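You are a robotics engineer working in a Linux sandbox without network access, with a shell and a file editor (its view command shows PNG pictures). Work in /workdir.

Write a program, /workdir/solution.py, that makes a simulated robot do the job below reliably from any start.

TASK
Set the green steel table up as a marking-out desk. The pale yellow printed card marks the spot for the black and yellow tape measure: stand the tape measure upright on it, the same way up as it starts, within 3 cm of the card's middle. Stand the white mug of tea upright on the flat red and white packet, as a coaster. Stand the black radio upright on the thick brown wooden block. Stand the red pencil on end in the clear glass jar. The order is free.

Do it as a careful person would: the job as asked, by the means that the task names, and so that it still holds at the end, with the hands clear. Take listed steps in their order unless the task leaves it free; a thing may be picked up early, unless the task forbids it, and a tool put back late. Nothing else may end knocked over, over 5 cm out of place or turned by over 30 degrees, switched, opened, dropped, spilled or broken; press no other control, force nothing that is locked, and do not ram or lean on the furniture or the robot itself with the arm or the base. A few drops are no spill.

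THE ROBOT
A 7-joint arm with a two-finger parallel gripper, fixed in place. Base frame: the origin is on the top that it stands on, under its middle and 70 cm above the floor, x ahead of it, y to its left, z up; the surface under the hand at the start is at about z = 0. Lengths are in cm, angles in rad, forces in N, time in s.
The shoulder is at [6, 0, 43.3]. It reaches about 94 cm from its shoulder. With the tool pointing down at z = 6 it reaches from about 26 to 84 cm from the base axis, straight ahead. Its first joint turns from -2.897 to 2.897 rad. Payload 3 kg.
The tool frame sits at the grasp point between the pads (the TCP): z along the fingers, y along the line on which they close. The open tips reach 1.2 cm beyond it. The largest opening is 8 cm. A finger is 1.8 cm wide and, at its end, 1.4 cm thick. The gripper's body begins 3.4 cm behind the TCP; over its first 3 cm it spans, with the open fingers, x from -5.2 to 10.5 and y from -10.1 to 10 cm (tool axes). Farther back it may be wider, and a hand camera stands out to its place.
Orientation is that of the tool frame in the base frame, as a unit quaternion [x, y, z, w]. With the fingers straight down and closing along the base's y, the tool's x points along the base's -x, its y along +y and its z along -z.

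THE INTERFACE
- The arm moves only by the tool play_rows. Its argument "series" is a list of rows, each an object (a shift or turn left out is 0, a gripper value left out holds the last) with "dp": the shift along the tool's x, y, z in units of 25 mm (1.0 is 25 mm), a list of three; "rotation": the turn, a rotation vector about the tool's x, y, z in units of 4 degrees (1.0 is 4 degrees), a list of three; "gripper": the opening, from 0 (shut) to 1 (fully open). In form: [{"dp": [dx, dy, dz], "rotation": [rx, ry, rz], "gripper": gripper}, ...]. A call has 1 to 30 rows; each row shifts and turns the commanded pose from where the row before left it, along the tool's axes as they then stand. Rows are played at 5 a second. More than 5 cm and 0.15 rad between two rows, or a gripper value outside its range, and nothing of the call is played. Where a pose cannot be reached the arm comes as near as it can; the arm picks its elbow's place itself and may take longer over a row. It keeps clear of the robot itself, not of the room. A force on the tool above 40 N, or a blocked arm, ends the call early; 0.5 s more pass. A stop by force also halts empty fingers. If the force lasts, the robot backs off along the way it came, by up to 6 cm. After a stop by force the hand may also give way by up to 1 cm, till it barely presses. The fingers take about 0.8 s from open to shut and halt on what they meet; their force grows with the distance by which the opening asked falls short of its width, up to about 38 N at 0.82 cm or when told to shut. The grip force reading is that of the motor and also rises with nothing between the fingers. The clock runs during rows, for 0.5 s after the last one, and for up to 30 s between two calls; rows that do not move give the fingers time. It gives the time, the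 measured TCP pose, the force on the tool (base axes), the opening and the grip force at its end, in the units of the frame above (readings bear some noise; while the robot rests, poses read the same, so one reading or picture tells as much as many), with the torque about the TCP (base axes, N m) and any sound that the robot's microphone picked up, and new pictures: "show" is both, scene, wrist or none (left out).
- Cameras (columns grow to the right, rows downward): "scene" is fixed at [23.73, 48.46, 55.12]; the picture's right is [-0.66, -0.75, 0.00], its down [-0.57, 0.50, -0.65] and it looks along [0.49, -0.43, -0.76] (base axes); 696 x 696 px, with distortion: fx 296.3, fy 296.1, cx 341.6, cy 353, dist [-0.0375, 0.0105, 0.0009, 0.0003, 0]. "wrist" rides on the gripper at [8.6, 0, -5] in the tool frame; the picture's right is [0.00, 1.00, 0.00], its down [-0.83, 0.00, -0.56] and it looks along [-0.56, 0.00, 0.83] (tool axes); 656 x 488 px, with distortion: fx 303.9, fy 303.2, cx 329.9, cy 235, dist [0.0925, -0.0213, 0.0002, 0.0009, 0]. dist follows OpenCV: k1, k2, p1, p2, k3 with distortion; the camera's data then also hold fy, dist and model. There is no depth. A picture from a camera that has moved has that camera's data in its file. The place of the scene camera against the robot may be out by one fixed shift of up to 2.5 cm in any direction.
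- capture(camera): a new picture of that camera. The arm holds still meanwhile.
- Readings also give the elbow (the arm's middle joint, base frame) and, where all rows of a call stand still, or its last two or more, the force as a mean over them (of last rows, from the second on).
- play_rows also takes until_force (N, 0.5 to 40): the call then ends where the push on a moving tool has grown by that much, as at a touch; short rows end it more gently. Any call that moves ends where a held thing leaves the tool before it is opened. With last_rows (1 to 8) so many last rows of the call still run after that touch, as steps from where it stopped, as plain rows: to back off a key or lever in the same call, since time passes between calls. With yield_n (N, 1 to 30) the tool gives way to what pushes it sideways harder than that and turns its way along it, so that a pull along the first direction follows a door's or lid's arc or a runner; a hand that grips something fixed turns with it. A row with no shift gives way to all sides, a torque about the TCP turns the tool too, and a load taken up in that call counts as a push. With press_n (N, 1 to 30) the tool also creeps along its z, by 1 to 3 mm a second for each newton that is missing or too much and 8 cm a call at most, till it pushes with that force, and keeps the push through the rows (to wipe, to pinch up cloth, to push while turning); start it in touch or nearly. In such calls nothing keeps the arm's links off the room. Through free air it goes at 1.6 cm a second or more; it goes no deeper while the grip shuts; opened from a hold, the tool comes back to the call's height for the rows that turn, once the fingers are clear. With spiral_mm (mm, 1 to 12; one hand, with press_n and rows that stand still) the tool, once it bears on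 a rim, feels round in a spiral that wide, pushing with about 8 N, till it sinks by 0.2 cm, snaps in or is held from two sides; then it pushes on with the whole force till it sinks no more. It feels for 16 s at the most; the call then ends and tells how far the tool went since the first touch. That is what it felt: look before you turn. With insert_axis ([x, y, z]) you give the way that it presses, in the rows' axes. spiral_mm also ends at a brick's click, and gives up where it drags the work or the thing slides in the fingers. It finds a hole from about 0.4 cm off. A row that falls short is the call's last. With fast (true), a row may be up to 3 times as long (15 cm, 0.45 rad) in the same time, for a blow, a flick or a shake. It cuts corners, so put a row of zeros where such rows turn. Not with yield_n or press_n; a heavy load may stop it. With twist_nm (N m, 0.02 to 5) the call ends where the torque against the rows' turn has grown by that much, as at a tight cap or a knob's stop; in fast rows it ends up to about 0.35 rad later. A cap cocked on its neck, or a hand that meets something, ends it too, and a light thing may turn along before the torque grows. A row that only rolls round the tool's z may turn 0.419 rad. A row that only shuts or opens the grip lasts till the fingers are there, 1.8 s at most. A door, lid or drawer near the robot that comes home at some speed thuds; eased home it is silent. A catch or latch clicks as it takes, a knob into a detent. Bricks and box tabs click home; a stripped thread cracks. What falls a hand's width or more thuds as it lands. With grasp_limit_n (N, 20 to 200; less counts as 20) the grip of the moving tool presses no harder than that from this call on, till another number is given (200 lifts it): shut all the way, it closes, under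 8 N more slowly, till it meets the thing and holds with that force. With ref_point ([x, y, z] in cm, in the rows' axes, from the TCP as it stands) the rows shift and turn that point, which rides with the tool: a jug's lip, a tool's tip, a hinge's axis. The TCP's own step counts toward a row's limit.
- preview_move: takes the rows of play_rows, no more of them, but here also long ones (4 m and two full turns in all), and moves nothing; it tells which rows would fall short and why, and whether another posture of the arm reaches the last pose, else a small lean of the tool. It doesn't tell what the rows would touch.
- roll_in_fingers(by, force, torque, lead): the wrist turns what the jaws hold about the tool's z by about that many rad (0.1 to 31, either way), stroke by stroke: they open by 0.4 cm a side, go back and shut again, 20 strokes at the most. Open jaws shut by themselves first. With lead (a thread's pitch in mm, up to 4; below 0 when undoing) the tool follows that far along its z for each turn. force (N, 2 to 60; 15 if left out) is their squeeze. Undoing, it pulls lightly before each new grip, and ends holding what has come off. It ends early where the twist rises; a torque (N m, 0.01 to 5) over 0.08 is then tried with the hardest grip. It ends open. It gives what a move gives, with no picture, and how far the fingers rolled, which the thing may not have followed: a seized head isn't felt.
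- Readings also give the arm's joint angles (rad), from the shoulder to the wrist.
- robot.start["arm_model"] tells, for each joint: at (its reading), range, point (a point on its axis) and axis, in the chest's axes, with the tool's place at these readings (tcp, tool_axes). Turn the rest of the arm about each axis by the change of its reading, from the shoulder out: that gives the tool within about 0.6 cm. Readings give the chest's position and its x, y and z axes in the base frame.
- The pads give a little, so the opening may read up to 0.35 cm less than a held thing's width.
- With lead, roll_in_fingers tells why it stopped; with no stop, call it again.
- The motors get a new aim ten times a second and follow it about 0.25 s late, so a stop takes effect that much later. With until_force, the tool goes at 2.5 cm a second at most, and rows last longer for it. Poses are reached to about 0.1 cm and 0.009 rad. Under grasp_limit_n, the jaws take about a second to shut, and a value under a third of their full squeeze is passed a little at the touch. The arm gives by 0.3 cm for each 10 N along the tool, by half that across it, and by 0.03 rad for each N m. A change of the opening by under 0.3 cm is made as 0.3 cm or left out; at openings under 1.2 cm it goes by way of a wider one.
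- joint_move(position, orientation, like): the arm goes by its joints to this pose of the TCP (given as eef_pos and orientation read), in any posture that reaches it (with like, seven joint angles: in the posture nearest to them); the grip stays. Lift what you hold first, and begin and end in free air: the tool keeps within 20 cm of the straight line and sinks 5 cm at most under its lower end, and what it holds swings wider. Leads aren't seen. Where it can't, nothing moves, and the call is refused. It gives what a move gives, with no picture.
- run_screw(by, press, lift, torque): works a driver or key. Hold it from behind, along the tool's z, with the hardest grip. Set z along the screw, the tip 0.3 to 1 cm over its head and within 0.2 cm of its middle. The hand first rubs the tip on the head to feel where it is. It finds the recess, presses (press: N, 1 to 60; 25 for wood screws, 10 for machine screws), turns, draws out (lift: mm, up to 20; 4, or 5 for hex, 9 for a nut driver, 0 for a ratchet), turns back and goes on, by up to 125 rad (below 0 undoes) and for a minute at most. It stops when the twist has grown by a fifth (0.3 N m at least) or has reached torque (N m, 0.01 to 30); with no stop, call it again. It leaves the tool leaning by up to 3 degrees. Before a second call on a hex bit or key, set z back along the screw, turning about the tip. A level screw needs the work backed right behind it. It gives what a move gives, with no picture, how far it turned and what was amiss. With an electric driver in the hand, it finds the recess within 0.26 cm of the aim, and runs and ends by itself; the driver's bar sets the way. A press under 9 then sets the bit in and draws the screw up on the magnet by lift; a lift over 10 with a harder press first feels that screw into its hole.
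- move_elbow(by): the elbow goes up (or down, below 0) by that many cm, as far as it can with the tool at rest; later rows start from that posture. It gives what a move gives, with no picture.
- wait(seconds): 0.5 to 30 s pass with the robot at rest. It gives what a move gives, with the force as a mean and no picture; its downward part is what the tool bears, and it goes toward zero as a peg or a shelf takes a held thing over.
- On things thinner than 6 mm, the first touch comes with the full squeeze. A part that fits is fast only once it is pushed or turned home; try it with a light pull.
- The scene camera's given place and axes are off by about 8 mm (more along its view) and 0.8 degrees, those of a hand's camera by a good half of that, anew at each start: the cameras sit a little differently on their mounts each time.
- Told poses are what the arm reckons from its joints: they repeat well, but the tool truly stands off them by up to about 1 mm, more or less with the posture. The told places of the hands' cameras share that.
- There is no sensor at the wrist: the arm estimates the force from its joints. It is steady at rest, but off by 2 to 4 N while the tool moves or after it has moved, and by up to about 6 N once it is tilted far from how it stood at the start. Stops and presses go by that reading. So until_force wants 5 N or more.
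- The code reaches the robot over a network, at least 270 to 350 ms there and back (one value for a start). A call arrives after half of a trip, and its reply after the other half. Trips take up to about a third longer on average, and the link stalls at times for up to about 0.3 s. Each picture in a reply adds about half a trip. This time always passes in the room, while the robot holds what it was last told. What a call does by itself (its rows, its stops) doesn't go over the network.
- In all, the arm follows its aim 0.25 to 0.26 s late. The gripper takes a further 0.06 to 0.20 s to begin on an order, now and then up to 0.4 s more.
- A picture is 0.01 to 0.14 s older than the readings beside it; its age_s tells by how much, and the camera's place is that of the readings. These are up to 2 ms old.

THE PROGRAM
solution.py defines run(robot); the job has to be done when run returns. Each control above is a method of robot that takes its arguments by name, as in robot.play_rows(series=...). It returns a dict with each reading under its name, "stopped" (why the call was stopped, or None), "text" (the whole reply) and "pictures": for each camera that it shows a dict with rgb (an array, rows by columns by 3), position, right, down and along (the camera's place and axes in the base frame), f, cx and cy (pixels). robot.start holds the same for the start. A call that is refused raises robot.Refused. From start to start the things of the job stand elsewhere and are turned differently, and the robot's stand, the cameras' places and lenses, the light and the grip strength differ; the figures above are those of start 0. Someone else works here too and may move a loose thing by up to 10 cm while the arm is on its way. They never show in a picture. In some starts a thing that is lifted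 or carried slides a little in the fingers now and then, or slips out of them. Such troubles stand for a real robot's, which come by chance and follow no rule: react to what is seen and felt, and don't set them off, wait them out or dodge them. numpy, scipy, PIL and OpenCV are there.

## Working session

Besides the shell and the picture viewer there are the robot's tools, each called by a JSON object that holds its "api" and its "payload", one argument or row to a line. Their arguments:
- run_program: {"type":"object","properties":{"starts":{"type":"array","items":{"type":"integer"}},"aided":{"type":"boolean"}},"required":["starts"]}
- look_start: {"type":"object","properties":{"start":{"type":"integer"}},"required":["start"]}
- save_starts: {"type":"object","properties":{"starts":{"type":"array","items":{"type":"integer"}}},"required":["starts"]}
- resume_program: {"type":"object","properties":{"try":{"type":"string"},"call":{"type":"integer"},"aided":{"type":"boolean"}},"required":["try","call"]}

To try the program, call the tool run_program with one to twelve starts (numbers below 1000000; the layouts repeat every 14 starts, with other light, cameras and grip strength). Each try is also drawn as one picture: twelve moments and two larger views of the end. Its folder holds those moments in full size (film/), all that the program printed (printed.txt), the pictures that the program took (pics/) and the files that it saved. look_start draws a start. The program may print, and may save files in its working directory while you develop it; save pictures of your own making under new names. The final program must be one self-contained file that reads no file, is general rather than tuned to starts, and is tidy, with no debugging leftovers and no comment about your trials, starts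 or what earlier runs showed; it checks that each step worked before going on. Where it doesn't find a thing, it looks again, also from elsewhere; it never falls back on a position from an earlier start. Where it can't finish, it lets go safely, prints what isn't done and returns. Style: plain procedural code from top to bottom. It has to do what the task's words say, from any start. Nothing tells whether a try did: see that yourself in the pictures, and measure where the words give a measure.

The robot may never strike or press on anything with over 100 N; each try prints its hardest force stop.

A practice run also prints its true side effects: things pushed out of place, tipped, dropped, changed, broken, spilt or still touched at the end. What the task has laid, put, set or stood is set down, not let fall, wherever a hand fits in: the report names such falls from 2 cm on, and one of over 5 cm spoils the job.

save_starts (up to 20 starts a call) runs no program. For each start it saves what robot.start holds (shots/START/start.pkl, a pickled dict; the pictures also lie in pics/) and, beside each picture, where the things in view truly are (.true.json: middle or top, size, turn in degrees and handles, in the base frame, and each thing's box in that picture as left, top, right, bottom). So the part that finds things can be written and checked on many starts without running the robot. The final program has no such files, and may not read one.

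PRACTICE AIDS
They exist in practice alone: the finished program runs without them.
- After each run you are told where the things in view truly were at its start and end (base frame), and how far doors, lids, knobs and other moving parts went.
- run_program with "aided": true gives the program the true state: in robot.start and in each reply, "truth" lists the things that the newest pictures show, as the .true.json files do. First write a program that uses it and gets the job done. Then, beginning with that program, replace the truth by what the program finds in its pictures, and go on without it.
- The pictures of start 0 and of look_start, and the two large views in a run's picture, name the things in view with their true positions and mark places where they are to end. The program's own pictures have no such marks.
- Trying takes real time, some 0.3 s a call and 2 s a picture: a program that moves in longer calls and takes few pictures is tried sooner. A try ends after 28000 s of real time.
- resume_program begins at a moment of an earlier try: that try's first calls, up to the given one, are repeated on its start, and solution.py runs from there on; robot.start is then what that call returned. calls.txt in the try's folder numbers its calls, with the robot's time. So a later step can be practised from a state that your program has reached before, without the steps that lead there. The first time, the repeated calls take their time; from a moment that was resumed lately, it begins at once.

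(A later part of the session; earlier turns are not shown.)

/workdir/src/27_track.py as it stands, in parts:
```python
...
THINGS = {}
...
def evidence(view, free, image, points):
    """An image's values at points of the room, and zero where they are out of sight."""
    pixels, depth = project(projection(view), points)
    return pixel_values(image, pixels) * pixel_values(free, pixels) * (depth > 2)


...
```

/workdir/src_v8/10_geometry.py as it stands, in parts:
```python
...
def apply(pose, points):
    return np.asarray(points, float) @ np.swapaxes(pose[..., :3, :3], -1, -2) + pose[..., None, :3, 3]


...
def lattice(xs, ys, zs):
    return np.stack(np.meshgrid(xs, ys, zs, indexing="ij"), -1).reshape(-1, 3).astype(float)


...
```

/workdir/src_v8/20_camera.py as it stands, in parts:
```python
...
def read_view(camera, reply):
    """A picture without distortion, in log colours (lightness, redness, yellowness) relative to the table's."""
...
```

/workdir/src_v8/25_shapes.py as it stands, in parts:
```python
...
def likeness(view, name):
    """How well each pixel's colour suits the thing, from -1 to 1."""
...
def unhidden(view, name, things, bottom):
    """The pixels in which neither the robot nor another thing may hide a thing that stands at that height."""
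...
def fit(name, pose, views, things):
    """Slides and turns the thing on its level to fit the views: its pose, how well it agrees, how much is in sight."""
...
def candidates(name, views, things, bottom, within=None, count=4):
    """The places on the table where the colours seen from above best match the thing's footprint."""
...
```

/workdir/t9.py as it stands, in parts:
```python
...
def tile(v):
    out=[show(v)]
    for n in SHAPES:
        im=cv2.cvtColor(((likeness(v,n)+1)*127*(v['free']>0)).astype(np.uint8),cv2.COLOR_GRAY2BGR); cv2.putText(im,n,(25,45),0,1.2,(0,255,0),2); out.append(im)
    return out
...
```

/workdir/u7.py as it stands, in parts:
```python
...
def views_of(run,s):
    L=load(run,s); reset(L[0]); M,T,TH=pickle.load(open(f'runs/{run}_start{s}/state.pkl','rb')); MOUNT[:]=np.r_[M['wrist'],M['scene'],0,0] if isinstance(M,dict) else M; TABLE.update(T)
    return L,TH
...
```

```bash
cd /workdir && cat src/50_move.py src/60_look.py src/70_job.py
```

```text
# ---------------------------------------------------------------------------
# Moving
# ---------------------------------------------------------------------------

NOW = {}


def tool_pose(reply):
    pose = shift(*reply["eef_pos"])
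    pose[:3, :3] = Rotation.from_quat(reply["orientation"]).as_matrix()
    return pose


def take_note(reply, aim):
    """Keeps a reply and the pose from which the next rows start; true if the tool is where it was sent."""
    tool = tool_pose(reply)
    arrived = not reply["stopped"] and near(tool, aim, 1.0, 0.08)
    NOW.update(reply=reply, tool=tool, aim=aim if arrived else tool)
    return arrived


def rows_through(poses, start):
    rows = []
    for before, pose in zip([start, *poses], poses):
        rows.append({"dp": ((pose[:3, 3] - before[:3, 3]) @ before[:3, :3] / 2.5).tolist(),
                     "rotation": (np.degrees(rotation_between(before, pose)) / 4).tolist()})
    return rows


def play(robot, poses, gap=None, **options):
    """Moves the tool through the poses; true if it came to the last one without a stop."""
    rows = rows_through(poses, NOW["aim"])
    if gap is not None:
        rows[0]["gripper"] = float(np.clip(gap / 8, 0, 1))
    try:
        reply = robot.play_rows(series=rows, **options)
    except robot.Refused:
        return False
    return take_note(reply, poses[-1])


def eased(path, speed):
    """Pieces of a path, given as a function of its share, each beginning and ending at rest."""
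    poses = path(np.linspace(0, 1, 9))
    length = np.linalg.norm(np.diff(poses[:, :3, 3], axis=0), axis=1).max() * 8
    angle = np.linalg.norm(rotation_between(poses[:-1], poses[1:]), axis=1).max() * 8
    rows = 1.6 * max(length, 33 * angle) / (0.2 * speed)
    count = int(rows // 27) + 1
    steps = np.arange(1, int(rows / count) + 3) / (int(rows / count) + 2)
    return [path((piece + (1 - np.cos(np.pi * steps)) / 2) / count) for piece in range(count)]


def straight(corners, speed):
    return [piece for a, b in zip(corners, corners[1:]) if not np.allclose(a, b, atol=0.003)
            for piece in eased(lambda shares: line(a, b, shares), speed)]


def travel(robot, pieces, gap=None, **options):
    """Plays the pieces of a way in few calls; true if the tool came to its end."""
    calls = []
    for piece in pieces:
        if not calls or len(calls[-1]) + len(piece) > 30:
            calls.append([])
        calls[-1] += list(piece)
    return all(play(robot, poses, gap, **options) for poses in calls)


def go(robot, corners, speed=22.0, gap=None, **options):
    return travel(robot, straight([NOW["aim"], *corners], speed), gap, **options)


def in_reach(robot, poses):
    """Asks the robot whether it can pass through the poses from where it is."""
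    try:
        return "short" not in robot.preview_move(series=rows_through(poses, NOW["aim"]))["text"]
    except robot.Refused:
        return False


def jump(robot, pose, splits=2):
    """Goes by the joints to a pose high over the table, with the elbow up; in stages if need be."""
    joints = inverse(pose[None])[0]
    try:
        reply = robot.joint_move(position=pose[:3, 3].tolist(), like=joints[0].tolist(),
                                 orientation=Rotation.from_matrix(pose[:3, :3]).as_quat().tolist())
    except robot.Refused:
        halfway = station(forward((joints + NOW["reply"]["joint angles"]) / 2)[0][0])
        return splits > 0 and jump(robot, halfway, splits - 1) and jump(robot, pose, splits - 1)
    return take_note(reply, pose)


def rise(robot):
    """Takes the empty hand up to its station, turning its fingers straight down if it cannot get there tilted."""
    if NOW["tool"][2, 3] > STATION_HEIGHT - 3 or go(robot, way_out(NOW["aim"])[1:]):
        return True
    upright = raised(grounded(NOW["aim"]), NOW["aim"][2, 3]) @ DOWN
    return go(robot, way_out(upright)[2:], 10, until_force=20)


def feel_down(robot, depth, force):
    """Lowers the tool gently by at most depth; true if it met something."""
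    count = min(30, int(np.ceil(depth / 0.15)))
    play(robot, line(NOW["aim"], raised(NOW["aim"], -depth), np.arange(1, count + 1) / count), until_force=force)
    return bool(NOW["reply"]["stopped"])


def set_gap(robot, gap):
    """Moves the fingers, anew if a stop halts them, and gives their opening."""
    for _ in range(3):
        if play(robot, [NOW["aim"]] * 3, gap):
            break
    return NOW["reply"]["finger_gap"]
# ---------------------------------------------------------------------------
# Looking round
# ---------------------------------------------------------------------------

def take_views(robot, show="both"):
    play(robot, [NOW["aim"]], show=show)
    views = {camera: read_view(camera, NOW["reply"]) for camera in NOW["reply"].get("pictures") or ()}
    NOW["view"] = views.get("wrist", NOW.get("view"))
    return list(views.values())


def look(robot, focus, show="both", held=None):
    """Takes pictures and follows all things in them, the one in focus closely; gives the views."""
    views = take_views(robot, show)
    for name in [name for name in THINGS if name not in (focus, held)]:
        track(name, views, closely=False)
    if focus:
        track(focus, views)
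    return views


def sight_from(tool, name, things):
    """The share of the thing's outline that the hand camera would show with the tool at this pose."""
    last = NOW["view"]
    view = dict(last, pose=tool @ np.linalg.inv(last["tool"]) @ last["pose"])
    points, _ = outline(projection(view), apply(things[name], BODY[name]))
    free = unhidden(view, name, things, things[name][2, 3])
    return evidence(view, free, free, points[None]).sum() / 64 if len(points) else 0.0


def lookouts(name, place, count):
    """Poses high over the table from which the hand camera would see the thing at that place, from different sides."""
    poses = np.array([shift(*place[:2, 3]) @ turn(z=azimuth(place) + yaw) @ shift(-back) @ DOWN @ turn(y=0.2)
                      for yaw, back in product(degrees(-120, 120, 30), (3, 20))])
    poses = station(poses)
    joints, reached = inverse(poses)
    eyes = apply(poses, [(8.6, 0, -5)])[:, 0]
    cost = (strain(joints) + np.linalg.norm(eyes - place[:3, 3], axis=1) / 15
            + 0.2 * np.abs(joints - NOW["reply"]["joint angles"]).max(1)
            - 5 * np.array([sight_from(pose, name, {**THINGS, name: place}) for pose in poses]))
    chosen = []
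    for i in np.argsort(cost):
        if reached[i] and len(chosen) < count and all(np.linalg.norm(eyes[i] - eyes[k]) > 16 for k in chosen):
            chosen.append(i)
    return poses[chosen]


def on_table(point, margin):
    return cv2.pointPolygonTest(TABLE["outline"].astype(np.float32), (float(point[0]), float(point[1])), True) > margin


def find(robot, name):
    """Makes sure where a thing is: looks at its last place from several sides, then all over the table."""
    last = THINGS.get(name, shift(55))
    spots = [shift(*spot) for spot in lattice(np.arange(5, 100, 27), np.arange(-81, 82, 27), (0,))
             if on_table(spot, -8) and 22 < radius(shift(*spot)) < 98]
    spots.sort(key=lambda spot: np.linalg.norm(spot[:2, 3] - last[:2, 3]))
    views = []
    for place, count in [(last, 3)] * (name in THINGS) + [(spot, 1) for spot in spots]:
        for pose in lookouts(name, place, count) if name not in SURE else ():
            if name not in SURE and rise(robot) and jump(robot, pose):
                views = views[-3:] + look(robot, name, "wrist" if views else "both")
                if name not in SURE:
                    locate(name, views)
    return name in SURE


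def survey(robot):
    """Sweeps the hand camera over the table, corrects the cameras' mounts, and finds the things and the clutter."""
    TABLE.update(wrist=GREEN_PAINT, scene=GREEN_PAINT, clutter=np.full((1, 1), 50.0),
                 outline=NOW["tool"][:2, 3] + ring(18, 0, 8)[:, :2])
    MOUNT[:] = 0.0
    views = []
    for camera in ("wrist", "scene"):
        views.append(read_view(camera, robot.start))
        outline_table(views)
    NOW["view"] = views[0]
    go(robot, [raised(NOW["aim"], max(0.0, STATION_HEIGHT - NOW["aim"][2, 3]))], gap=8.0)
    bearings = [shift(*ARM["shoulder"][:2]) @ turn(z=angle) for angle in degrees(-72, 96, 24)]
    for count in range(len(bearings)):
        ahead = [k for k, bearing in enumerate(bearings)
                 if any(on_table(point, -6) for point in apply(bearing, lattice((45, 60, 75), (0,), (0,))))]
        if not ahead:
            break
        side = 1 if count % 2 else -1
        pose = bearings.pop(ahead[0]) @ shift(42, 0, 48) @ turn(z=0.5 * side) @ DOWN @ turn(y=0.17 + 0.13 * side)
        if jump(robot, pose):
            views += take_views(robot, "both" if count == 0 or len(ahead) == 1 else "wrist")
            outline_table(views)
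    calibrate(views)
    outline_table(views)
    for name in BODY:
        locate(name, views)
    for name in BODY:
        find(robot, name)
    map_clutter(views)
# ---------------------------------------------------------------------------
# The jobs
# ---------------------------------------------------------------------------

HELD_GAP = {"mug": (0.25, 1.9), "tape": (2.6, 3.7), "pencil": (0.6, 1.6), "radio": (0.6, 1.6)}
HOP = 1.2
BALKED = []

# For each try at a job, how far other things may seem to shift meanwhile before it is called off.
SLACKS = [1.2] * 4 + [3.0] * 4 + [10.0] * 4


def whole_way(plan):
    """Poses from over the thing to its goal, few enough for one preview."""
    low = swing(plan, np.linspace(0, plan["step"], 9), plan["low"]) if plan["step"] else []
    high = swing(plan, np.linspace(plan["step"], 1, 9), plan["lift"])
    return [*way_out(plan["start"])[-2::-1], *low, *high, plan["place"]]


def choose_plan(robot, plans):
    """Takes the hand to the station of the best plan that the robot can follow, and gives that plan."""
    for _ in range(6):
        plans = [plan for plan in plans if not any(near(plan["start"], pose, 0.5, 0.05) for pose in BALKED)]
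        if not plans or not rise(robot):
            break
        if jump(robot, way_out(plans[0]["start"])[-1]):
            for plan in [plan for plan in plans if plan["grasp"] is plans[0]["grasp"]][:3]:
                if in_reach(robot, whole_way(plan)):
                    return plan
        BALKED.append(plans[0]["start"])
    return None


def is_pinched(name):
    return NOW["reply"]["finger_gap"] > HELD_GAP[name][0]


def burden():
    """The weight that the hand has taken on since it gripped; below zero if it presses down."""
    return NOW["unladen"] - NOW["reply"]["contact_force"][2]


def is_pressed(plan):
    return plan["name"] == "pencil" and not plan["lift"]


def pick_up(robot, plan, slack):
    """Comes down on the thing, watching whether it stays where it was, and grips it; true if it is in the fingers."""
    name, before = plan["name"], dict(THINGS)
    arrived = go(robot, way_out(plan["start"])[3:1:-1], gap=0.0 if is_pressed(plan) else OPENING[name])
    for corner in (1, 0, None):
        if not arrived:
            BALKED.append(plan["start"])
            return False
        views = look(robot, name)
        if corner is None and fit(name, THINGS[name], views, THINGS)[1] > 0.28:
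            # Right at the fingers, glare or a handle may hide much of the outline.
            SURE.add(name)
        if name not in SURE or name in moved(before, 1.2) or moved(before, slack):
            return False
        if corner is not None:
            pose = way_out(THINGS[name] @ plan["grasp"])[corner]
            arrived = go(robot, [raised(pose, 0.8 * is_pressed(plan))], 6, until_force=12)
    if is_pressed(plan):
        return go(robot, [THINGS[name] @ plan["grasp"]], 0.6)
    NOW["unladen"] = NOW["reply"]["contact_force"][2]
    if set_gap(robot, 0.0) < HELD_GAP[name][1] and (is_pinched(name) or name == "radio"):
        return True
    set_gap(robot, OPENING[name])
    SURE.discard(name)
    return False


def still_held(robot, plan):
    """Whether the thing is still in the hand; shut fingers may bear the radio, which weight or sight then shows."""
    name = plan["name"]
    pose = NOW["tool"] @ np.linalg.inv(plan["grasp"])
    held = is_pinched(name) or is_pressed(plan) or name == "radio" and (
        burden() > 6 or fit(name, pose, take_views(robot, "wrist"), {})[1] > 0.5)
    if held:
        THINGS[name] = pose
    return held


def is_there(target, slack):
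    return target in (None, "card", *SURE) or slack > 2


def is_unchanged(robot, plan, slack):
    """Looks round with the thing in the hand; true if its target is there and nothing else has moved."""
    before = dict(THINGS)
    look(robot, plan["target"], held=plan["name"])
    return not moved(before, slack) - {plan["name"]} and is_there(plan["target"], slack)


def carry_along(robot, plan, begin, end, height, climb=0.0):
    """Takes the held thing along a part of its way, climbing by so much to the height; true if it is still held."""
    def way(shares):
        return swing(plan, begin + shares * (end - begin), height - climb * (1 - shares))

    first = way(np.zeros(1))
    guard = {"until_force": 8} if first[0, 2, 3] < NOW["aim"][2, 3] - 0.2 else {}
    return (go(robot, first, 6, **guard) and still_held(robot, plan)
            and travel(robot, eased(way, 12 if height else 4)) and still_held(robot, plan))


def has_slid(robot, plan, depth, level):
    """Dips the thing toward that level, which it meets only if it has slid in the fingers; notes its new hold."""
    name = plan["name"]
    if not (is_pinched(name) and feel_down(robot, depth, 7)):
        return False
    pose = NOW["tool"] @ np.linalg.inv(plan["grasp"])
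    THINGS[name] = raised(pose, level - apply(pose, SURFACE[name])[:, 2].min())
    plan["grasp"] = np.linalg.inv(THINGS[name]) @ NOW["tool"]
    plan["place"] = plan["goal"] @ plan["grasp"]
    return True


def can_stay(plan):
    """Whether a thing that has slid can stand on what it touches, till it is gripped anew."""
    pose = THINGS[plan["name"]]
    return plan["name"] != "pencil" and (pose[2, 3] < 0.5 or near(pose, plan["goal"], 4.2, np.pi))


def set_down(robot, plan, offset, slack):
    """Lowers the thing onto its goal, shifted by the offset; true if it rests there and the target has stayed."""
    name, target, before = plan["name"], plan["target"], dict(THINGS)
    place, over = offset @ plan["place"], offset @ NOW["aim"]
    if not go(robot, [over, raised(place, min(HEADROOM + 0.2, over[2, 3] - place[2, 3]))], 8, until_force=8):
        return False
    if not (feel_down(robot, NOW["aim"][2, 3] - place[2, 3] + HEADROOM, 7) and (name == "radio" or is_pinched(name))):
        SURE.discard(target)
        return False
    THINGS[name] = offset @ plan["goal"]
    look(robot, target, held=name)
    return target not in moved(before, 1.5) and (target != "jar" or is_there(target, slack))


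def carry(robot, plan, slack):
    """Takes the held thing to its goal, checking the grip and the target on the way; true once it can be let go."""
    name, target, step, before = plan["name"], plan["target"], plan["step"], dict(THINGS)
    plan["start"] = NOW["aim"]
    in_sight = [share for share, pose in zip(SHARES, swing(plan, SHARES, plan["low"])) if target and share <= step
                and sight_from(pose, target, {**THINGS, name: pose @ np.linalg.inv(plan["grasp"])}) > 0.5]
    halts = sorted({0.0, *in_sight[-1:], step})
    for begin, end in zip(halts, halts[1:]):
        if not (carry_along(robot, plan, begin, end, plan["low"]) and is_unchanged(robot, plan, slack)):
            return False
    if not plan["lift"]:
        return True
    if target and step and has_slid(robot, plan, LOW - 0.7, plan["low"] - LOW):
        plan["target"] = None
        return can_stay(plan)
    # What can slide far down in the fingers crosses in rising hops, so that it drags nothing along if it does.
    hops = bool(target) and name in ("mug", "tape")
    halts = np.linspace(step, 1, 2 + hops * int(plan["length"] * (1 - step) / 4))
    for begin, end in zip(halts, halts[1:]):
        if begin > step and has_slid(robot, plan, HOP, plan["lift"] - HEADROOM) and can_stay(plan):
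            return True
        if not carry_along(robot, plan, begin, end, plan["lift"], hops * HOP):
            return False
    return is_unchanged(robot, plan, slack) and set_down(
        robot, plan, shift(*(THINGS[target] - before[target])[:3, 3]) if target else np.eye(4), slack)


def lower(robot, plan):
    """Lowers the held thing just where it is, till it rests on something."""
    for _ in range(12):
        if NOW["aim"][2, 3] < plan["grasp"][2, 3] or feel_down(robot, 4.5, 7):
            return


def is_hooked(name):
    return name == "radio" and burden() > 6


def let_go(robot, name):
    """Opens the fingers round a resting thing and draws back, opening fully if they catch; true once they are free."""
    rest = NOW["aim"]
    for gap, aside in ((OPENING[name], 0.0), (8.0, 0.0), (8.0, 1.5), (8.0, -1.5), (8.0, 0.0)):
        # Pads that still bear some of the radio's weight would drag its bar along, so they go down onto its top.
        for _ in range(12):
            if name == "radio" and burden() > -1:
                go(robot, [raised(NOW["aim"], -0.15)], 2)
        set_gap(robot, gap)
        clear = NOW["aim"] @ shift(y=aside)
        go(robot, [clear, raised(clear, 0.7 * (name == "radio"))], 0.5, gap)
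        if not is_hooked(name) and go(robot, way_out(NOW["aim"])[1:2], 6, gap, until_force=12) and not is_hooked(name):
            return True
        go(robot, [rest], 3, gap, until_force=15)
    return False


def plan_anew(plan, origin, onward):
    """A new way for the thing in the hand: on to its target if that is safe, else down onto a clear spot."""
    name, target = plan["name"], plan["target"]
    here = [dict(plan, start=NOW["aim"], joints=np.array(NOW["reply"]["joint angles"]), cost=0.0)]
    plans = plan_carry(here, THINGS, target) if onward and target in SURE else []
    if not plans:
        plans = plan_carry(here, THINGS, None, [(origin, 4.0), *free_spots(name, THINGS, (0.0,))], not plan["lift"])
    return plans[0] if plans else None


def do_job(robot, name, tries):
    """One try at a job, ending with a look at where the thing now is; false only if the hand is left caught."""
    target = TARGET[name]
    if not (find(robot, target) and find(robot, name)) or in_place(name):
        return True
    plan = choose_plan(robot, plan_job(name, THINGS)) or choose_plan(robot, plan_detour(name, THINGS))
    slack = SLACKS[tries - 1]
    if plan is None:
        SURE.discard(name)
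    if plan is None or not pick_up(robot, plan, slack):
        return True
    origin, rests = THINGS[name], carry(robot, plan, slack)
    for again in range(4):
        new = not rests and still_held(robot, plan) and plan_anew(plan, origin, again < 2)
        if not new:
            break
        plan, rests = new, carry(robot, new, slack)
    held = rests or name == "radio" or not plan["lift"] or still_held(robot, plan)
    if not rests:
        THINGS[name] = grounded(NOW["tool"] @ np.linalg.inv(plan["grasp"]))
        if held:
            lower(robot, plan)
    if held and not let_go(robot, name):
        return False
    FACING.pop(name, None)
    SURE.clear()
    if find(robot, name) and name == "tape":
        SURE.discard(target)
        find(robot, target)
    return True


def run(robot):
    for memory in (NOW, THINGS, SURE, FACING, BALKED):
        memory.clear()
    load_arm(robot.start)
    take_note(robot.start, tool_pose(robot.start))
    survey(robot)
    tries = dict.fromkeys(TARGET, 0)
    while True:
        todo = tuple(name for name in TARGET if name in THINGS and TARGET[name] in THINGS and tries[name] < len(SLACKS))
        if all(in_place(name) for name in todo):
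            todo = tuple(name for name in todo if find(robot, TARGET[name]) and find(robot, name))
        todo = tuple(name for name in todo if not in_place(name))
        if not todo:
            rise(robot)
            break
        name = min(plan_order(todo, THINGS, {})[1], key=lambda name: tries[name] // 6)
        tries[name] += 1
        if not do_job(robot, name, tries[name]):
            print(f"Not done: the open fingers do not come free of the {name}.")
            break
    for name, target in TARGET.items():
        if not (name in SURE and in_place(name)):
            print(f"Not done: the {name} is not seen standing in its place at the {target}.")
```

```bash
cd /workdir && cat src/dev_log.py; echo ------; cat u88.py; echo ------; cat lib.py; echo -----; cat u7.py; echo ------; cat u87.py; echo -----; cat rep.py
```

```text
import pickle as _pk, time as _time, builtins as _b, traceback as _tb
_out=open('dev.txt','w')
def dprint(*a):
    _b.print(*a,file=_out,flush=True)
class _Log:
    def __init__(s, robot):
        s.r=robot; s.Refused=robot.Refused; s.start=robot.start; s.log=[('start',{},dict(robot.start))]; s.n=0
    def __getattr__(s,name):
        def call(**kw):
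            s.n+=1
            try: r=getattr(s.r,name)(**kw)
            except s.Refused as e:
                dprint('   #%d'%s.n,name,'REFUSED',str(e)[:200]); raise
            c=dict(r)
            if c.get('pictures'): c['pictures']={k:dict({a:b for a,b in p.items() if a!='rgb'},png=cv2.imencode('.png',p['rgb'])[1]) for k,p in c['pictures'].items()}
            c['things']=dict(THINGS); c['n']=s.n
            s.log.append((name,kw,c))
            if 'eef_pos' in r:
                extra=[l for l in r['text'].split('\n') if l.split(':')[0] not in('t','eef_pos','orientation','contact_force','torque','finger_gap','grip_force','joint angles','elbow','chest position','chest axes','mean force',"joints allow a turn about the tool's z of")]
                dprint('   #%d'%s.n,name[:5],len(kw.get('series',[])),kw.get('show',''),'t%.0f'%r['t'],r['eef_pos'],'F',r['contact_force'],'gap',r['finger_gap'],'q',np.round(r['joint angles'],1).tolist(),*( [r['stopped'].split('; the comm')[0]] if r['stopped'] else []),*[e[:160] for e in extra if not r['stopped'] or r['stopped'] not in e])
            elif name=='preview_move' and 'every row' not in r['text']: dprint('   #%d'%s.n,name,r['text'][:300])
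            return r
        return call
def _p(P): return '(%.1f %.1f %.1f y%.0f)'%(*P[:3,3],np.degrees(heading(P)))
def _trace(fname,fmt):
    f=globals()[fname]
    def g(*a,**k):
        r=f(*a,**k); t=fmt(r,*a,**k)
        if t: dprint(t)
        return r
    globals()[fname]=g
_track=track
def track(name,views,closely=True):
    old=THINGS.get(name); was=name in SURE
    f=fit(name,old,views,THINGS)[1:] if old is not None and not is_standing(name) else (0,0)
    _track(name,views,closely)
    if name in THINGS and (closely or was and name not in SURE or old is not THINGS[name]): dprint('  track%s %s %s q%.2f s%.2f %s'%('' if closely else '(side)',name,'sure' if name in SURE else 'UNSURE',*f,_p(THINGS[name])))
_trace('locate',lambda r,name,*a: '  LOCATE %s %s %s'%(name,r,_p(THINGS[name]) if r else '') if r or len(a)<2 else None)
_trace('choose_plan',lambda p,*a: 'PLAN '+('NONE of %d'%len(a[1]) if p is None else '%s->%s c%.1f g%s ax%s lift%.0f place%s'%(p['name'],p['target'],p['cost'],p['grasp'][:3,3].round(1),p['grasp'][:3,2].round(2),p['lift'],_p(p['place']))))
_trace('pick_up',lambda r,robot,p,s: 'PICK %s %s'%(p['name'],r))
_trace('carry',lambda r,robot,p,t: 'CARRY %s->%s %s dz %.2f'%(p['name'],p['target'],r,NOW['tool'][2,3]-p['place'][2,3]))
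_trace('has_slid',lambda r,*a: 'SLID' if r else None)
_trace('plan_anew',lambda p,*a: 'ANEW '+('none' if not p else '%s len%.0f'%(p['target'],p['length'])))
_trace('still_held',lambda r,robot,p: None if r else 'LOST '+p['name'])
_trace('calibrate',lambda r,v: 'MOUNT %d %s'%(len(v),(MOUNT*np.repeat([1,57.3,1,57.3,1000],(3,3,3,3,2))).round(2).tolist()))
_trace('do_job',lambda r,robot,name,tries: 'JOB %s try %d in_place %s cpu %.0f'%(name,tries,in_place(name),_time.process_time()))
_run=run
def run(robot):
    L=_Log(robot)
    try: _run(L)
    except Exception: dprint(_tb.format_exc()); raise
    finally: _pk.dump(L.log,open('log.pkl','wb')); _pk.dump((MOUNT,TABLE,THINGS),open('state.pkl','wb'))
------
# pivot of the held pencil, from the wrist view
from u7 import *
import re
def pivots(view,pose,angles):
    tool=view['tool']; sc=[]; ar=[]
    alike=likeness(view,'pencil')*view['free']
    for a in angles:
        P=tool@shift(z=1)@turn(y=a)@shift(z=-1)@np.linalg.inv(tool)@pose
        m=np.zeros(alike.shape,np.uint8); paint(m,projection(view),apply(P,BODY['pencil']),1)
        sc.append((m*alike).sum()); ar.append((m*view['free']).sum())
    return np.array(sc),np.array(ar)
if __name__=='__main__':
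  fs=[f for p in ('02[6-9]','03[1-48]','04[0234]') for f in sorted(glob.glob('runs/%s_start*/dev.txt'%p))]
  R=[]; A=degrees(-60,60,2)
  for f in fs[int(sys.argv[1])::2]:
    run,s=re.search(r'(\d+)_start(\d+)',f).groups(); s=int(s)
    L,TH=views_of(run,s); byn={r.get('n'):r for r in L}
    t=open(f).read()
    for m in re.finditer(r'PICK pencil True\n(.*?)CARRY pencil->(\w+) (\w+) dz (\S+)',t,re.S):
        ns=[int(x) for x in re.findall(r'#(\d+) play_ 1 both',m[1])]
        for k,n in enumerate(ns):
            r=byn[n]; v=read_view('wrist',r); P=r['things']['pencil']
            sc,ar=pivots(v,P,A); b=sc.argmax(); loc=np.linalg.inv(v['tool'])@P
            R.append((run,s,n,len(ns)-k,m[2],m[3],float(m[4]),round(float(abs(P[2,0])),2),round(float(v['tool'][2,3]),1),round(np.degrees(A[b])),round(float(sc[b]/max(ar[b],1)),2),int(ar[b]),round(float(loc[0,3]),1),round(float(loc[2,3]),1)))
  pickle.dump(R,open('v/t%s.pkl'%sys.argv[1],'wb'))
------
# loads the parts into one namespace (dev)
import time,pickle,os,sys,glob,json
from data import load
from devlib import truth_things,layout,NAMES
from mont import mont
for _f in sorted(glob.glob('/workdir/src/[0-8]*.py')): exec(compile(open(_f).read(),_f,'exec'))
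def reset(start):
    load_arm(start); TABLE['outline']=np.array(start['eef_pos'][:2])+ring(18,0,8)[:,:2]
    MOUNT[:]=0; TABLE.update(wrist=np.array([4.8,.07,.3,1.]),scene=np.array([4.8,.07,.3,1.]),clutter=np.full((1,1),50.))
def show(view,table=(4.8,.0,.25)):
    c=view['colour']+np.float32(table)
    M=np.linalg.inv(np.float32([[1 / 3, 1, 0.5], [1 / 3, -1, 0.5], [1 / 3, 0, -1]]))
    return np.ascontiguousarray(np.clip(np.exp(c@M)-8,0,255).astype(np.uint8)[...,::-1])
RUNS=(1,2,3,5,6,7,8,9,10,11,12,13)

def survey_views(L):
    R=[r for r in L if r.get('pictures')]; V=[]
    for k,r in enumerate(R[:5]):
        for cam in ('wrist','scene') if k in (0,1,4) else ('wrist',):
            V.append(read_view(cam,r)); outline_table(V)
    return R,V
np.set_printoptions(suppress=True,linewidth=220,precision=2)
def dataset(s):
    D=pickle.load(open(f'/workdir/ds/{s}.pkl','rb')); MOUNT[:12]=D[0]['mount']; TABLE['outline']=D[-1]['outline']
    for d in D: d['view']['colour']=d['view']['colour'].astype(np.float32)
    return D
def draw(view,T,im=None,col=(255,0,255),k=1):
    im=show(view) if im is None else im
    P=projection(view)
    if k!=1: im=cv2.resize(im,None,fx=k,fy=k,interpolation=cv2.INTER_CUBIC)
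    for n,pose in T.items():
        for pts in [BODY[n]]+([PARTS[n]] if n in PARTS else []):
            px,d=project(P,apply(pose,pts))
            if (d>1).all(): cv2.polylines(im,[cv2.convexHull(np.round(((px+.5)*k-.5)*8).astype(np.int32))],True,col,1,cv2.LINE_AA,3)
    return im
def err(n,P,Q):
    per={'packet':90,'mug':360,'jar':1e-6}.get(n,180); a=np.degrees(heading(P)-heading(Q))
    return np.linalg.norm((P-Q)[:2,3]),abs((a+per/2)%per-per/2)
-----
from lib import *
def views_of(run,s):
    L=load(run,s); reset(L[0]); M,T,TH=pickle.load(open(f'runs/{run}_start{s}/state.pkl','rb')); MOUNT[:]=np.r_[M['wrist'],M['scene'],0,0] if isinstance(M,dict) else M; TABLE.update(T)
    return L,TH
def crop(v,n,P,label,size=110,things={}):
    px,dep=project(projection(v),apply(P,np.vstack([BODY[n],PARTS.get(n,BODY[n])])))
    c=(px.max(0)+px.min(0))/2; h=max(np.ptp(px,axis=0).max()*.75,25); px=px[:len(BODY[n])]
    if dep.min()<2 or not(0<c[0]<v['free'].shape[1] and 0<c[1]<v['free'].shape[0]): return None
    A=np.float32([[size/h,0,size-c[0]*size/h],[0,size/h,size-c[1]*size/h]])
    a=cv2.warpAffine(show(v)//np.where(v['free']>0,1,2).astype(np.uint8)[...,None],A,(2*size,2*size),flags=cv2.INTER_CUBIC)
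    b=cv2.cvtColor(cv2.warpAffine(((likeness(v,n)+1)*127).astype(np.uint8),A,(2*size,2*size)),cv2.COLOR_GRAY2BGR)
    cv2.polylines(b,[cv2.convexHull((px@A[:,:2].T+A[:,2]).astype(np.int32))],True,(255,0,255))
    cv2.putText(b,label,(3,14),0,.5,(0,255,0)); return np.vstack([a,b])
if __name__=='__main__':
  o=[]
  for s,J in ((3,shift(55.6,35.3)),(5,shift(38.5,54.9))):
    L,TH=views_of('007',s); oo=[]
    for r in L:
        for cam in r.get('pictures') or ():
            v=read_view(cam,r); T=r.get('things') or {}; P,q,sight=fit('jar',J,[v],T)
            if sight>.5 and q<.55: oo.append(crop(v,'jar',J,'%d #%d %s q%.2f'%(s,r.get('n',0),cam[0],q)))
    oo=[x for x in oo if x is not None]; print(s,len(oo)); o+=oo[::max(1,len(oo)//8)][:8]
  mont(o,8,'v/a.png')
------
from u7 import *
run,s=sys.argv[1],int(sys.argv[2])
L,TH=views_of(run,s); o=[]
for r in L:
    if r.get('n') in map(int,sys.argv[3:]):
        T=r['things']
        for cam in sorted(r['pictures'])[::-1]:
            v=read_view(cam,r); im=show(v).copy()
            if cam=='scene':
                px,_=project(projection(v),apply(T['jar'],np.array([[0,0,6.]])))
                c=np.clip(px[0].astype(int),(82,61),(696-82,696-61)); im=cv2.resize(im[c[1]-61:c[1]+61,c[0]-82:c[0]+82],(656,488),interpolation=cv2.INTER_CUBIC)
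            cv2.putText(im,'#%d'%r['n'],(5,30),0,1,(0,255,0),2)
            o.append(cv2.resize(im,None,fx=.6,fy=.6))
mont(o,4,'v/a.png')
-----
# compact report of dev.txt for a run
import sys,glob,re
for f in sorted(glob.glob(f'/workdir/runs/{sys.argv[1]}_start*/dev.txt'),key=lambda f:int(re.search(r'start(\d+)',f)[1])):
    if len(sys.argv)>2 and re.search(r'start(\d+)',f)[1] not in sys.argv[2:]: continue
    out=[]; surveyed=False
    for l in open(f):
        l=l.rstrip()
        if l.startswith('PLAN'): surveyed=True
        if l.startswith('   #'):
            if 'REFUSED' in l or 'preview' in l or ('stopped' in l and 'changed by as much' not in l) or 'short' in l: out.append('['+re.sub(r' q \[.*?\]','',l.strip())[:190]+']')
        elif l.startswith('PLAN'): out.append(' '.join(l.split()[1:3]) if 'NONE' not in l else l)
        elif l.startswith('JOB'): out.append('OK' if 'True' in l else 'FAIL'); out.append('|')
        elif l.startswith('PICK'): out+=['nopick'] if 'False' in l else []
        elif l.startswith('CARRY'): out.append(('dz' if 'True' in l else 'NOCARRY dz')+l.split()[-1])
        elif l.startswith('  track'):
            if 'UNSURE' in l or 'side' in l: out.append('{'+l.strip()+'}')
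        elif l.startswith('  LOCATE'):
            if 'False' in l: out.append('{'+l.strip()+'}')
        elif not l.startswith('MOUNT'): out.append(l)
    print(re.search(r'start(\d+)',f)[1],':',' '.join(out))
```

```bash
cd /workdir && cp -r src src_v9 && sed -n '/PLAN pencil/,/JOB pencil/p' runs/044_start302/dev.txt | cut -c1-220 | head -60; OMP_NUM_THREADS=1 python3 u87.py 044 302 $(sed -n '/PICK pencil/,/JOB pencil/p' runs/044_start302/dev.txt | grep -o '#[0-9]* play_ 1 \(both\|wrist\)' | grep -o '#[0-9]*' | tr -d '#')
```

```text
PLAN pencil->jar c3.8 g[4.7 0.  1.6] ax[-0.26  0.   -0.97] lift11 place(56.3 -19.1 10.6 y-90)
   #14 play_ 13  t58 [66.49, -31.49, 10.51] F [0.8, 0.2, -0.1] gap 2.86 q [-0.4, 0.9, -0.1, 1.5, -0.3, 0.8, -1.0]
   #15 play_ 1 both t59 [66.48, -31.49, 10.5] F [0.9, 0.1, 0.0] gap 2.86 q [-0.4, 0.9, -0.1, 1.5, -0.3, 0.8, -1.0]
  track pencil sure q1.00 s1.53 (62.3 -35.7 0.0 y46)
   #16 play_ 8  t62 [65.95, -31.94, 5.76] F [0.2, -0.5, 0.3] gap 2.86 q [-0.4, 1.0, -0.1, 1.5, -0.3, 0.8, -1.0]
   #17 play_ 1 both t64 [65.94, -31.94, 5.74] F [0.2, -0.5, 0.4] gap 2.86 q [-0.4, 1.0, -0.1, 1.5, -0.3, 0.8, -1.0]
  track pencil sure q1.00 s1.22 (62.3 -35.6 0.0 y45)
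   #18 play_ 7  t67 [65.57, -32.33, 1.56] F [-0.3, -0.6, -0.4] gap 2.86 q [-0.4, 1.1, -0.1, 1.4, -0.3, 0.7, -1.0]
   #19 play_ 1 both t68 [65.58, -32.32, 1.59] F [-0.3, -0.5, -0.4] gap 2.86 q [-0.4, 1.1, -0.1, 1.4, -0.3, 0.7, -1.0]
  track pencil sure q0.99 s1.00 (62.3 -35.7 0.0 y45)
   #20 play_ 3  t70 [65.58, -32.32, 1.58] F [-0.3, -0.5, -0.3] gap 1.21 q [-0.4, 1.1, -0.1, 1.4, -0.3, 0.7, -1.0]
PICK pencil True
   #21 play_ 4  t72 [65.57, -32.32, 3.04] F [-0.4, 0.5, 0.3] gap 0.0 q [-0.4, 1.1, -0.1, 1.4, -0.3, 0.7, -1.0] stopped in row 4: the held thing left the tool
CARRY pencil->jar False dz -7.52
LOST pencil
LOST pencil
   #22 play_ 19  t76 [65.28, -28.98, 40.01] F [0.6, 0.8, -1.4] gap 0.0 q [-0.4, 0.4, -0.0, 1.6, -0.2, 1.3, -1.1]
   #23 joint 0  t78 [59.23, -35.49, 40.04] F [0.8, 0.8, 0.9] gap 0.0 q [-0.5, 0.4, -0.0, 1.5, -0.1, 1.4, -0.5]
   #24 play_ 1 both t79 [59.26, -35.47, 40.01] F [0.7, 0.9, 0.7] gap 0.0 q [-0.5, 0.4, -0.0, 1.5, -0.1, 1.4, -0.5]
  track pencil sure q1.00 s2.00 (62.3 -35.6 0.0 y46)
JOB pencil try 1 in_place False cpu 53
PLAN pencil->jar c3.8 g[4.7 0.  1.6] ax[-0.26  0.   -0.97] lift11 place(56.3 -19.1 10.6 y-90)
   #27 play_ 13  t115 [66.35, -31.42, 10.52] F [0.1, 0.1, 0.6] gap 2.9 q [-0.4, 0.9, -0.0, 1.5, -0.3, 0.8, -1.0]
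   #28 play_ 1 both t116 [66.34, -31.41, 10.5] F [0.1, 0.1, 0.6] gap 2.9 q [-0.4, 0.9, -0.0, 1.5, -0.3, 0.8, -1.0]
  track pencil sure q1.00 s1.53 (62.3 -35.6 0.0 y46)
   #29 play_ 8  t120 [65.93, -31.77, 5.66] F [0.3, 1.2, -0.1] gap 2.9 q [-0.4, 1.0, -0.1, 1.5, -0.3, 0.8, -1.0]
   #30 play_ 1 both t121 [65.95, -31.77, 5.69] F [0.3, 1.2, -0.1] gap 2.9 q [-0.4, 1.0, -0.1, 1.5, -0.3, 0.8, -1.0]
  track pencil sure q1.00 s1.22 (62.3 -35.6 0.0 y46)
   #31 play_ 7  t124 [65.54, -32.19, 1.51] F [-0.2, 0.2, 0.4] gap 2.9 q [-0.4, 1.1, -0.1, 1.4, -0.3, 0.7, -1.0]
   #32 play_ 1 both t125 [65.54, -32.19, 1.5] F [-0.3, 0.3, 0.3] gap 2.9 q [-0.4, 1.1, -0.1, 1.4, -0.3, 0.7, -1.0]
  track pencil sure q0.99 s0.98 (62.3 -35.6 0.0 y46)
   #33 play_ 3  t127 [65.54, -32.19, 1.5] F [-0.2, 0.2, 0.4] gap 1.21 q [-0.4, 1.1, -0.1, 1.4, -0.3, 0.7, -1.0]
PICK pencil True
   #34 play_ 4  t129 [65.48, -32.19, 2.99] F [-0.8, 0.8, -0.7] gap 1.21 q [-0.4, 1.1, -0.1, 1.4, -0.3, 0.7, -1.0]
   #35 play_ 4  t131 [65.03, -31.31, 4.01] F [-0.6, 0.1, -0.3] gap 1.21 q [-0.5, 1.0, 0.0, 1.5, -0.3, 0.6, -1.1]
   #36 play_ 1 both t132 [65.02, -31.3, 3.98] F [-0.6, 0.1, -0.3] gap 1.21 q [-0.5, 1.0, 0.0, 1.5, -0.3, 0.6, -1.1]
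  track jar sure q1.19 s0.91 (56.2 -18.2 0.0 y0)
   #37 play_ 6  t134 [65.03, -31.26, 3.22] F [0.8, 0.3, 1.0] gap 1.21 q [-0.5, 1.0, 0.0, 1.5, -0.3, 0.6, -1.1]
   #38 play_ 15  t138 [65.01, -31.3, 13.49] F [-0.8, 0.9, -1.4] gap 1.21 q [-0.5, 0.8, 0.0, 1.7, -0.3, 0.7, -1.1]
   #39 play_ 20  t143 [60.9, -24.88, 19.5] F [1.2, -1.4, 0.2] gap 1.18 q [-1.1, 0.7, 0.6, 1.9, 0.2, 0.8, -2.0]
   #40 play_ 20  t148 [56.34, -19.17, 21.14] F [2.3, -1.9, 0.5] gap 1.18 q [-1.3, 1.0, 0.8, 1.7, 0.4, 1.5, -2.3]
   #41 play_ 1 both t149 [56.33, -19.17, 21.15] F [2.3, -1.9, 0.5] gap 1.18 q [-1.3, 1.0, 0.8, 1.7, 0.4, 1.5, -2.3]
  track jar sure q0.00 s0.00 (56.2 -18.2 0.0 y0)
   #42 play_ 12  t154 [56.12, -19.34, 13.02] F [2.0, -1.7, 2.7] gap 1.19 q [-1.3, 1.2, 0.7, 1.6, 0.3, 1.4, -2.4]
   #43 play_ 30  t160 [56.18, -19.38, 9.71] F [1.7, -0.4, 2.4] gap 1.19 q [-1.2, 1.3, 0.7, 1.5, 0.3, 1.4, -2.4] stopped in row 25: the force on the tool changed by as much as was asked
   #44 play_ 1 both t161 [56.18, -19.39, 9.71] F [1.7, -0.2, 1.8] gap 1.19 q [-1.2, 1.3, 0.7, 1.5, 0.3, 1.4, -2.4]
  LOCATE pencil False 
  track jar sure q0.00 s0.00 (56.2 -18.2 0.0 y0)
CARRY pencil->jar True dz -0.85
   #45 play_ 3  t163 [56.19, -19.39, 9.73] F [2.5, -0.5, 2.1] gap 2.87 q [-1.2, 1.3, 0.7, 1.5, 0.3, 1.4, -2.4]
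   #46 play_ 7  t166 [56.17, -21.91, 13.03] F [0.8, -0.3, 0.3] gap 2.89 q [-1.2, 1.2, 0.7, 1.5, 0.3, 1.5, -2.4]
   #47 play_ 18  t171 [56.07, -31.7, 39.95] F [1.9, -0.1, 0.7] gap 2.89 q [-1.4, 0.9, 0.8, 1.3, 0.4, 1.9, -2.1]
   #48 joint 0  t173 [55.17, -20.6, 40.04] F [0.1, 0.2, -1.0] gap 2.89 q [-0.4, -0.0, 0.1, 2.2, -0.2, 1.0, -1.4]
   #49 play_ 1 both t174 [55.17, -20.63, 40.01] F [0.1, 0.2, -1.0] gap 2.89 q [-0.4, -0.0, 0.1, 2.2, -0.2, 1.0, -1.4]
  LOCATE pencil True (53.3 -17.6 5.6 y-117)
  track pencil sure q0.00 s0.00 (53.3 -17.6 5.6 y-117)
JOB pencil try 2 in_place True cpu 101
```

View /workdir/v/a.png

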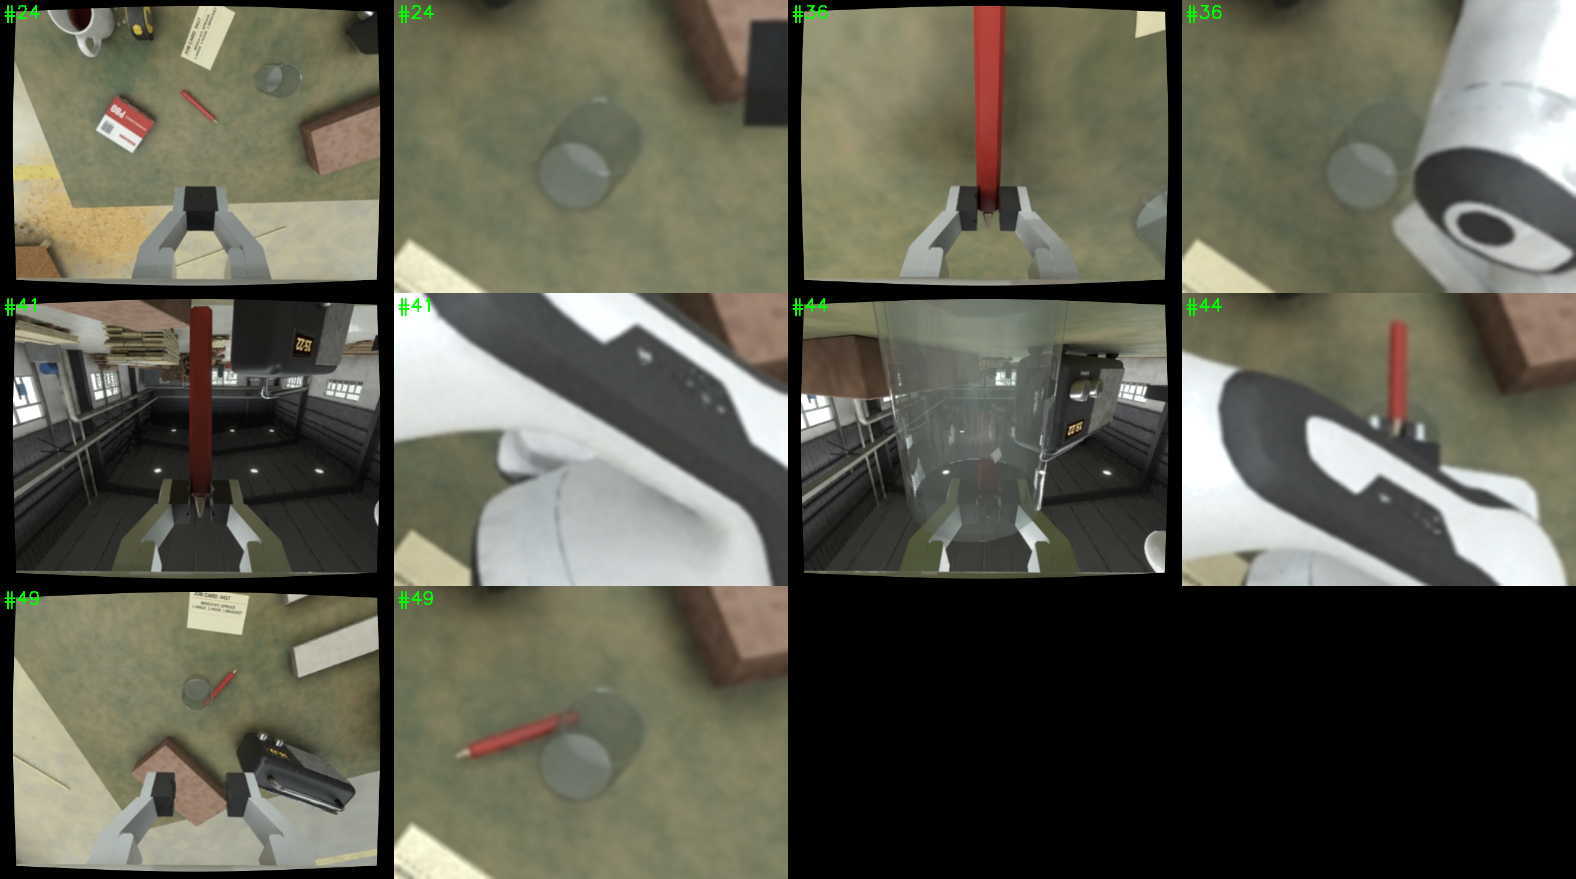

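```bash
cd /workdir && cat > u90.py <<'EOF'
# standing vs lying scores for looks with the pencil near / in the jar
from u7 import *
import re
def stand_scores(views):
    lows, highs = (apply(THINGS["jar"], lattice(*[np.arange(-size, size + 0.1, 0.6)] * 2, (z,))) for size, z in ((2.4, 0.4), (4.2, 11.2)))
    lows, highs = np.repeat(lows, len(highs), 0), np.tile(highs, (len(lows), 1))
    points = lows[:, None] + np.linspace(0.1, 0.95, 9)[:, None] * (highs - lows)[:, None]
    per=[];vis=[]
    for view in views:
        red = np.maximum(likeness(view, "pencil"), 0); free=unhidden(view, "pencil", THINGS, 0.0)
        per.append(evidence(view, free, red, points)); vis.append(evidence(view, free, free, points))
    per=np.array(per); vis=np.array(vis); b=per.mean(2).sum(0).argmax()
    J=np.linalg.inv(THINGS['jar'])
    return per[:,b],vis[:,b],apply(J,[lows[b],highs[b]])
if __name__=='__main__':
  fs=[f for p in ('03[48]','04[0234]') for f in sorted(glob.glob('runs/%s_start*/dev.txt'%p))]
  R=[]
  for f in fs[int(sys.argv[1])::2]:
    run,s=re.search(r'(\d+)_start(\d+)',f).groups(); s=int(s)
    L,TH=views_of(run,s); t=open(f).read()
    m=list(re.finditer(r'CARRY pencil->jar True',t))
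    if not m: continue
    placed=int(re.search(r'#(\d+)',t[m[-1].end():])[1])
    k=0
    for r in L:
        if not r.get('pictures') or not r.get('things') or 'jar' not in r['things'] or 'pencil' not in r['things']: continue
        T=r['things']; after=r['n']>placed
        close=np.linalg.norm((T['pencil']-T['jar'])[:2,3])<16 and T['pencil'][2,3]<.3
        if not (after and (k<1 or r['eef_pos'][2]>35 and k<4) or not after and close and r['finger_gap']>2): continue
        k+=after
        THINGS.clear(); THINGS.update(T)
        V=[read_view(c,r) for c in sorted(r['pictures'])[::-1]]
        for VV in ([V,V[:1]] if len(V)>1 else [V]):
            per,vis,ends=stand_scores(VV)
            THINGS['pencil']=T['jar']
            fits=[fit('pencil',P,VV,THINGS) for P in candidates('pencil',VV,THINGS,0.0,18.0)]
            best=max([(q*sg/(sg+.5),q,sg) for P,q,sg in fits],default=(0,0,0))
            R.append(dict(run=run,s=s,n=r['n'],after=after,k=k,nv=len(VV),per=per,vis=vis,ends=ends,q=best[1],sight=best[2],z=r['eef_pos'][2]))
    pickle.dump(R,open('v/t%s.pkl'%sys.argv[1],'wb'))
EOF
export OMP_NUM_THREADS=1; time (python3 u90.py 0 & python3 u90.py 1; wait)
```

```text
real	1m46.493s
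user	2m58.641s
sys	0m2.781s
```

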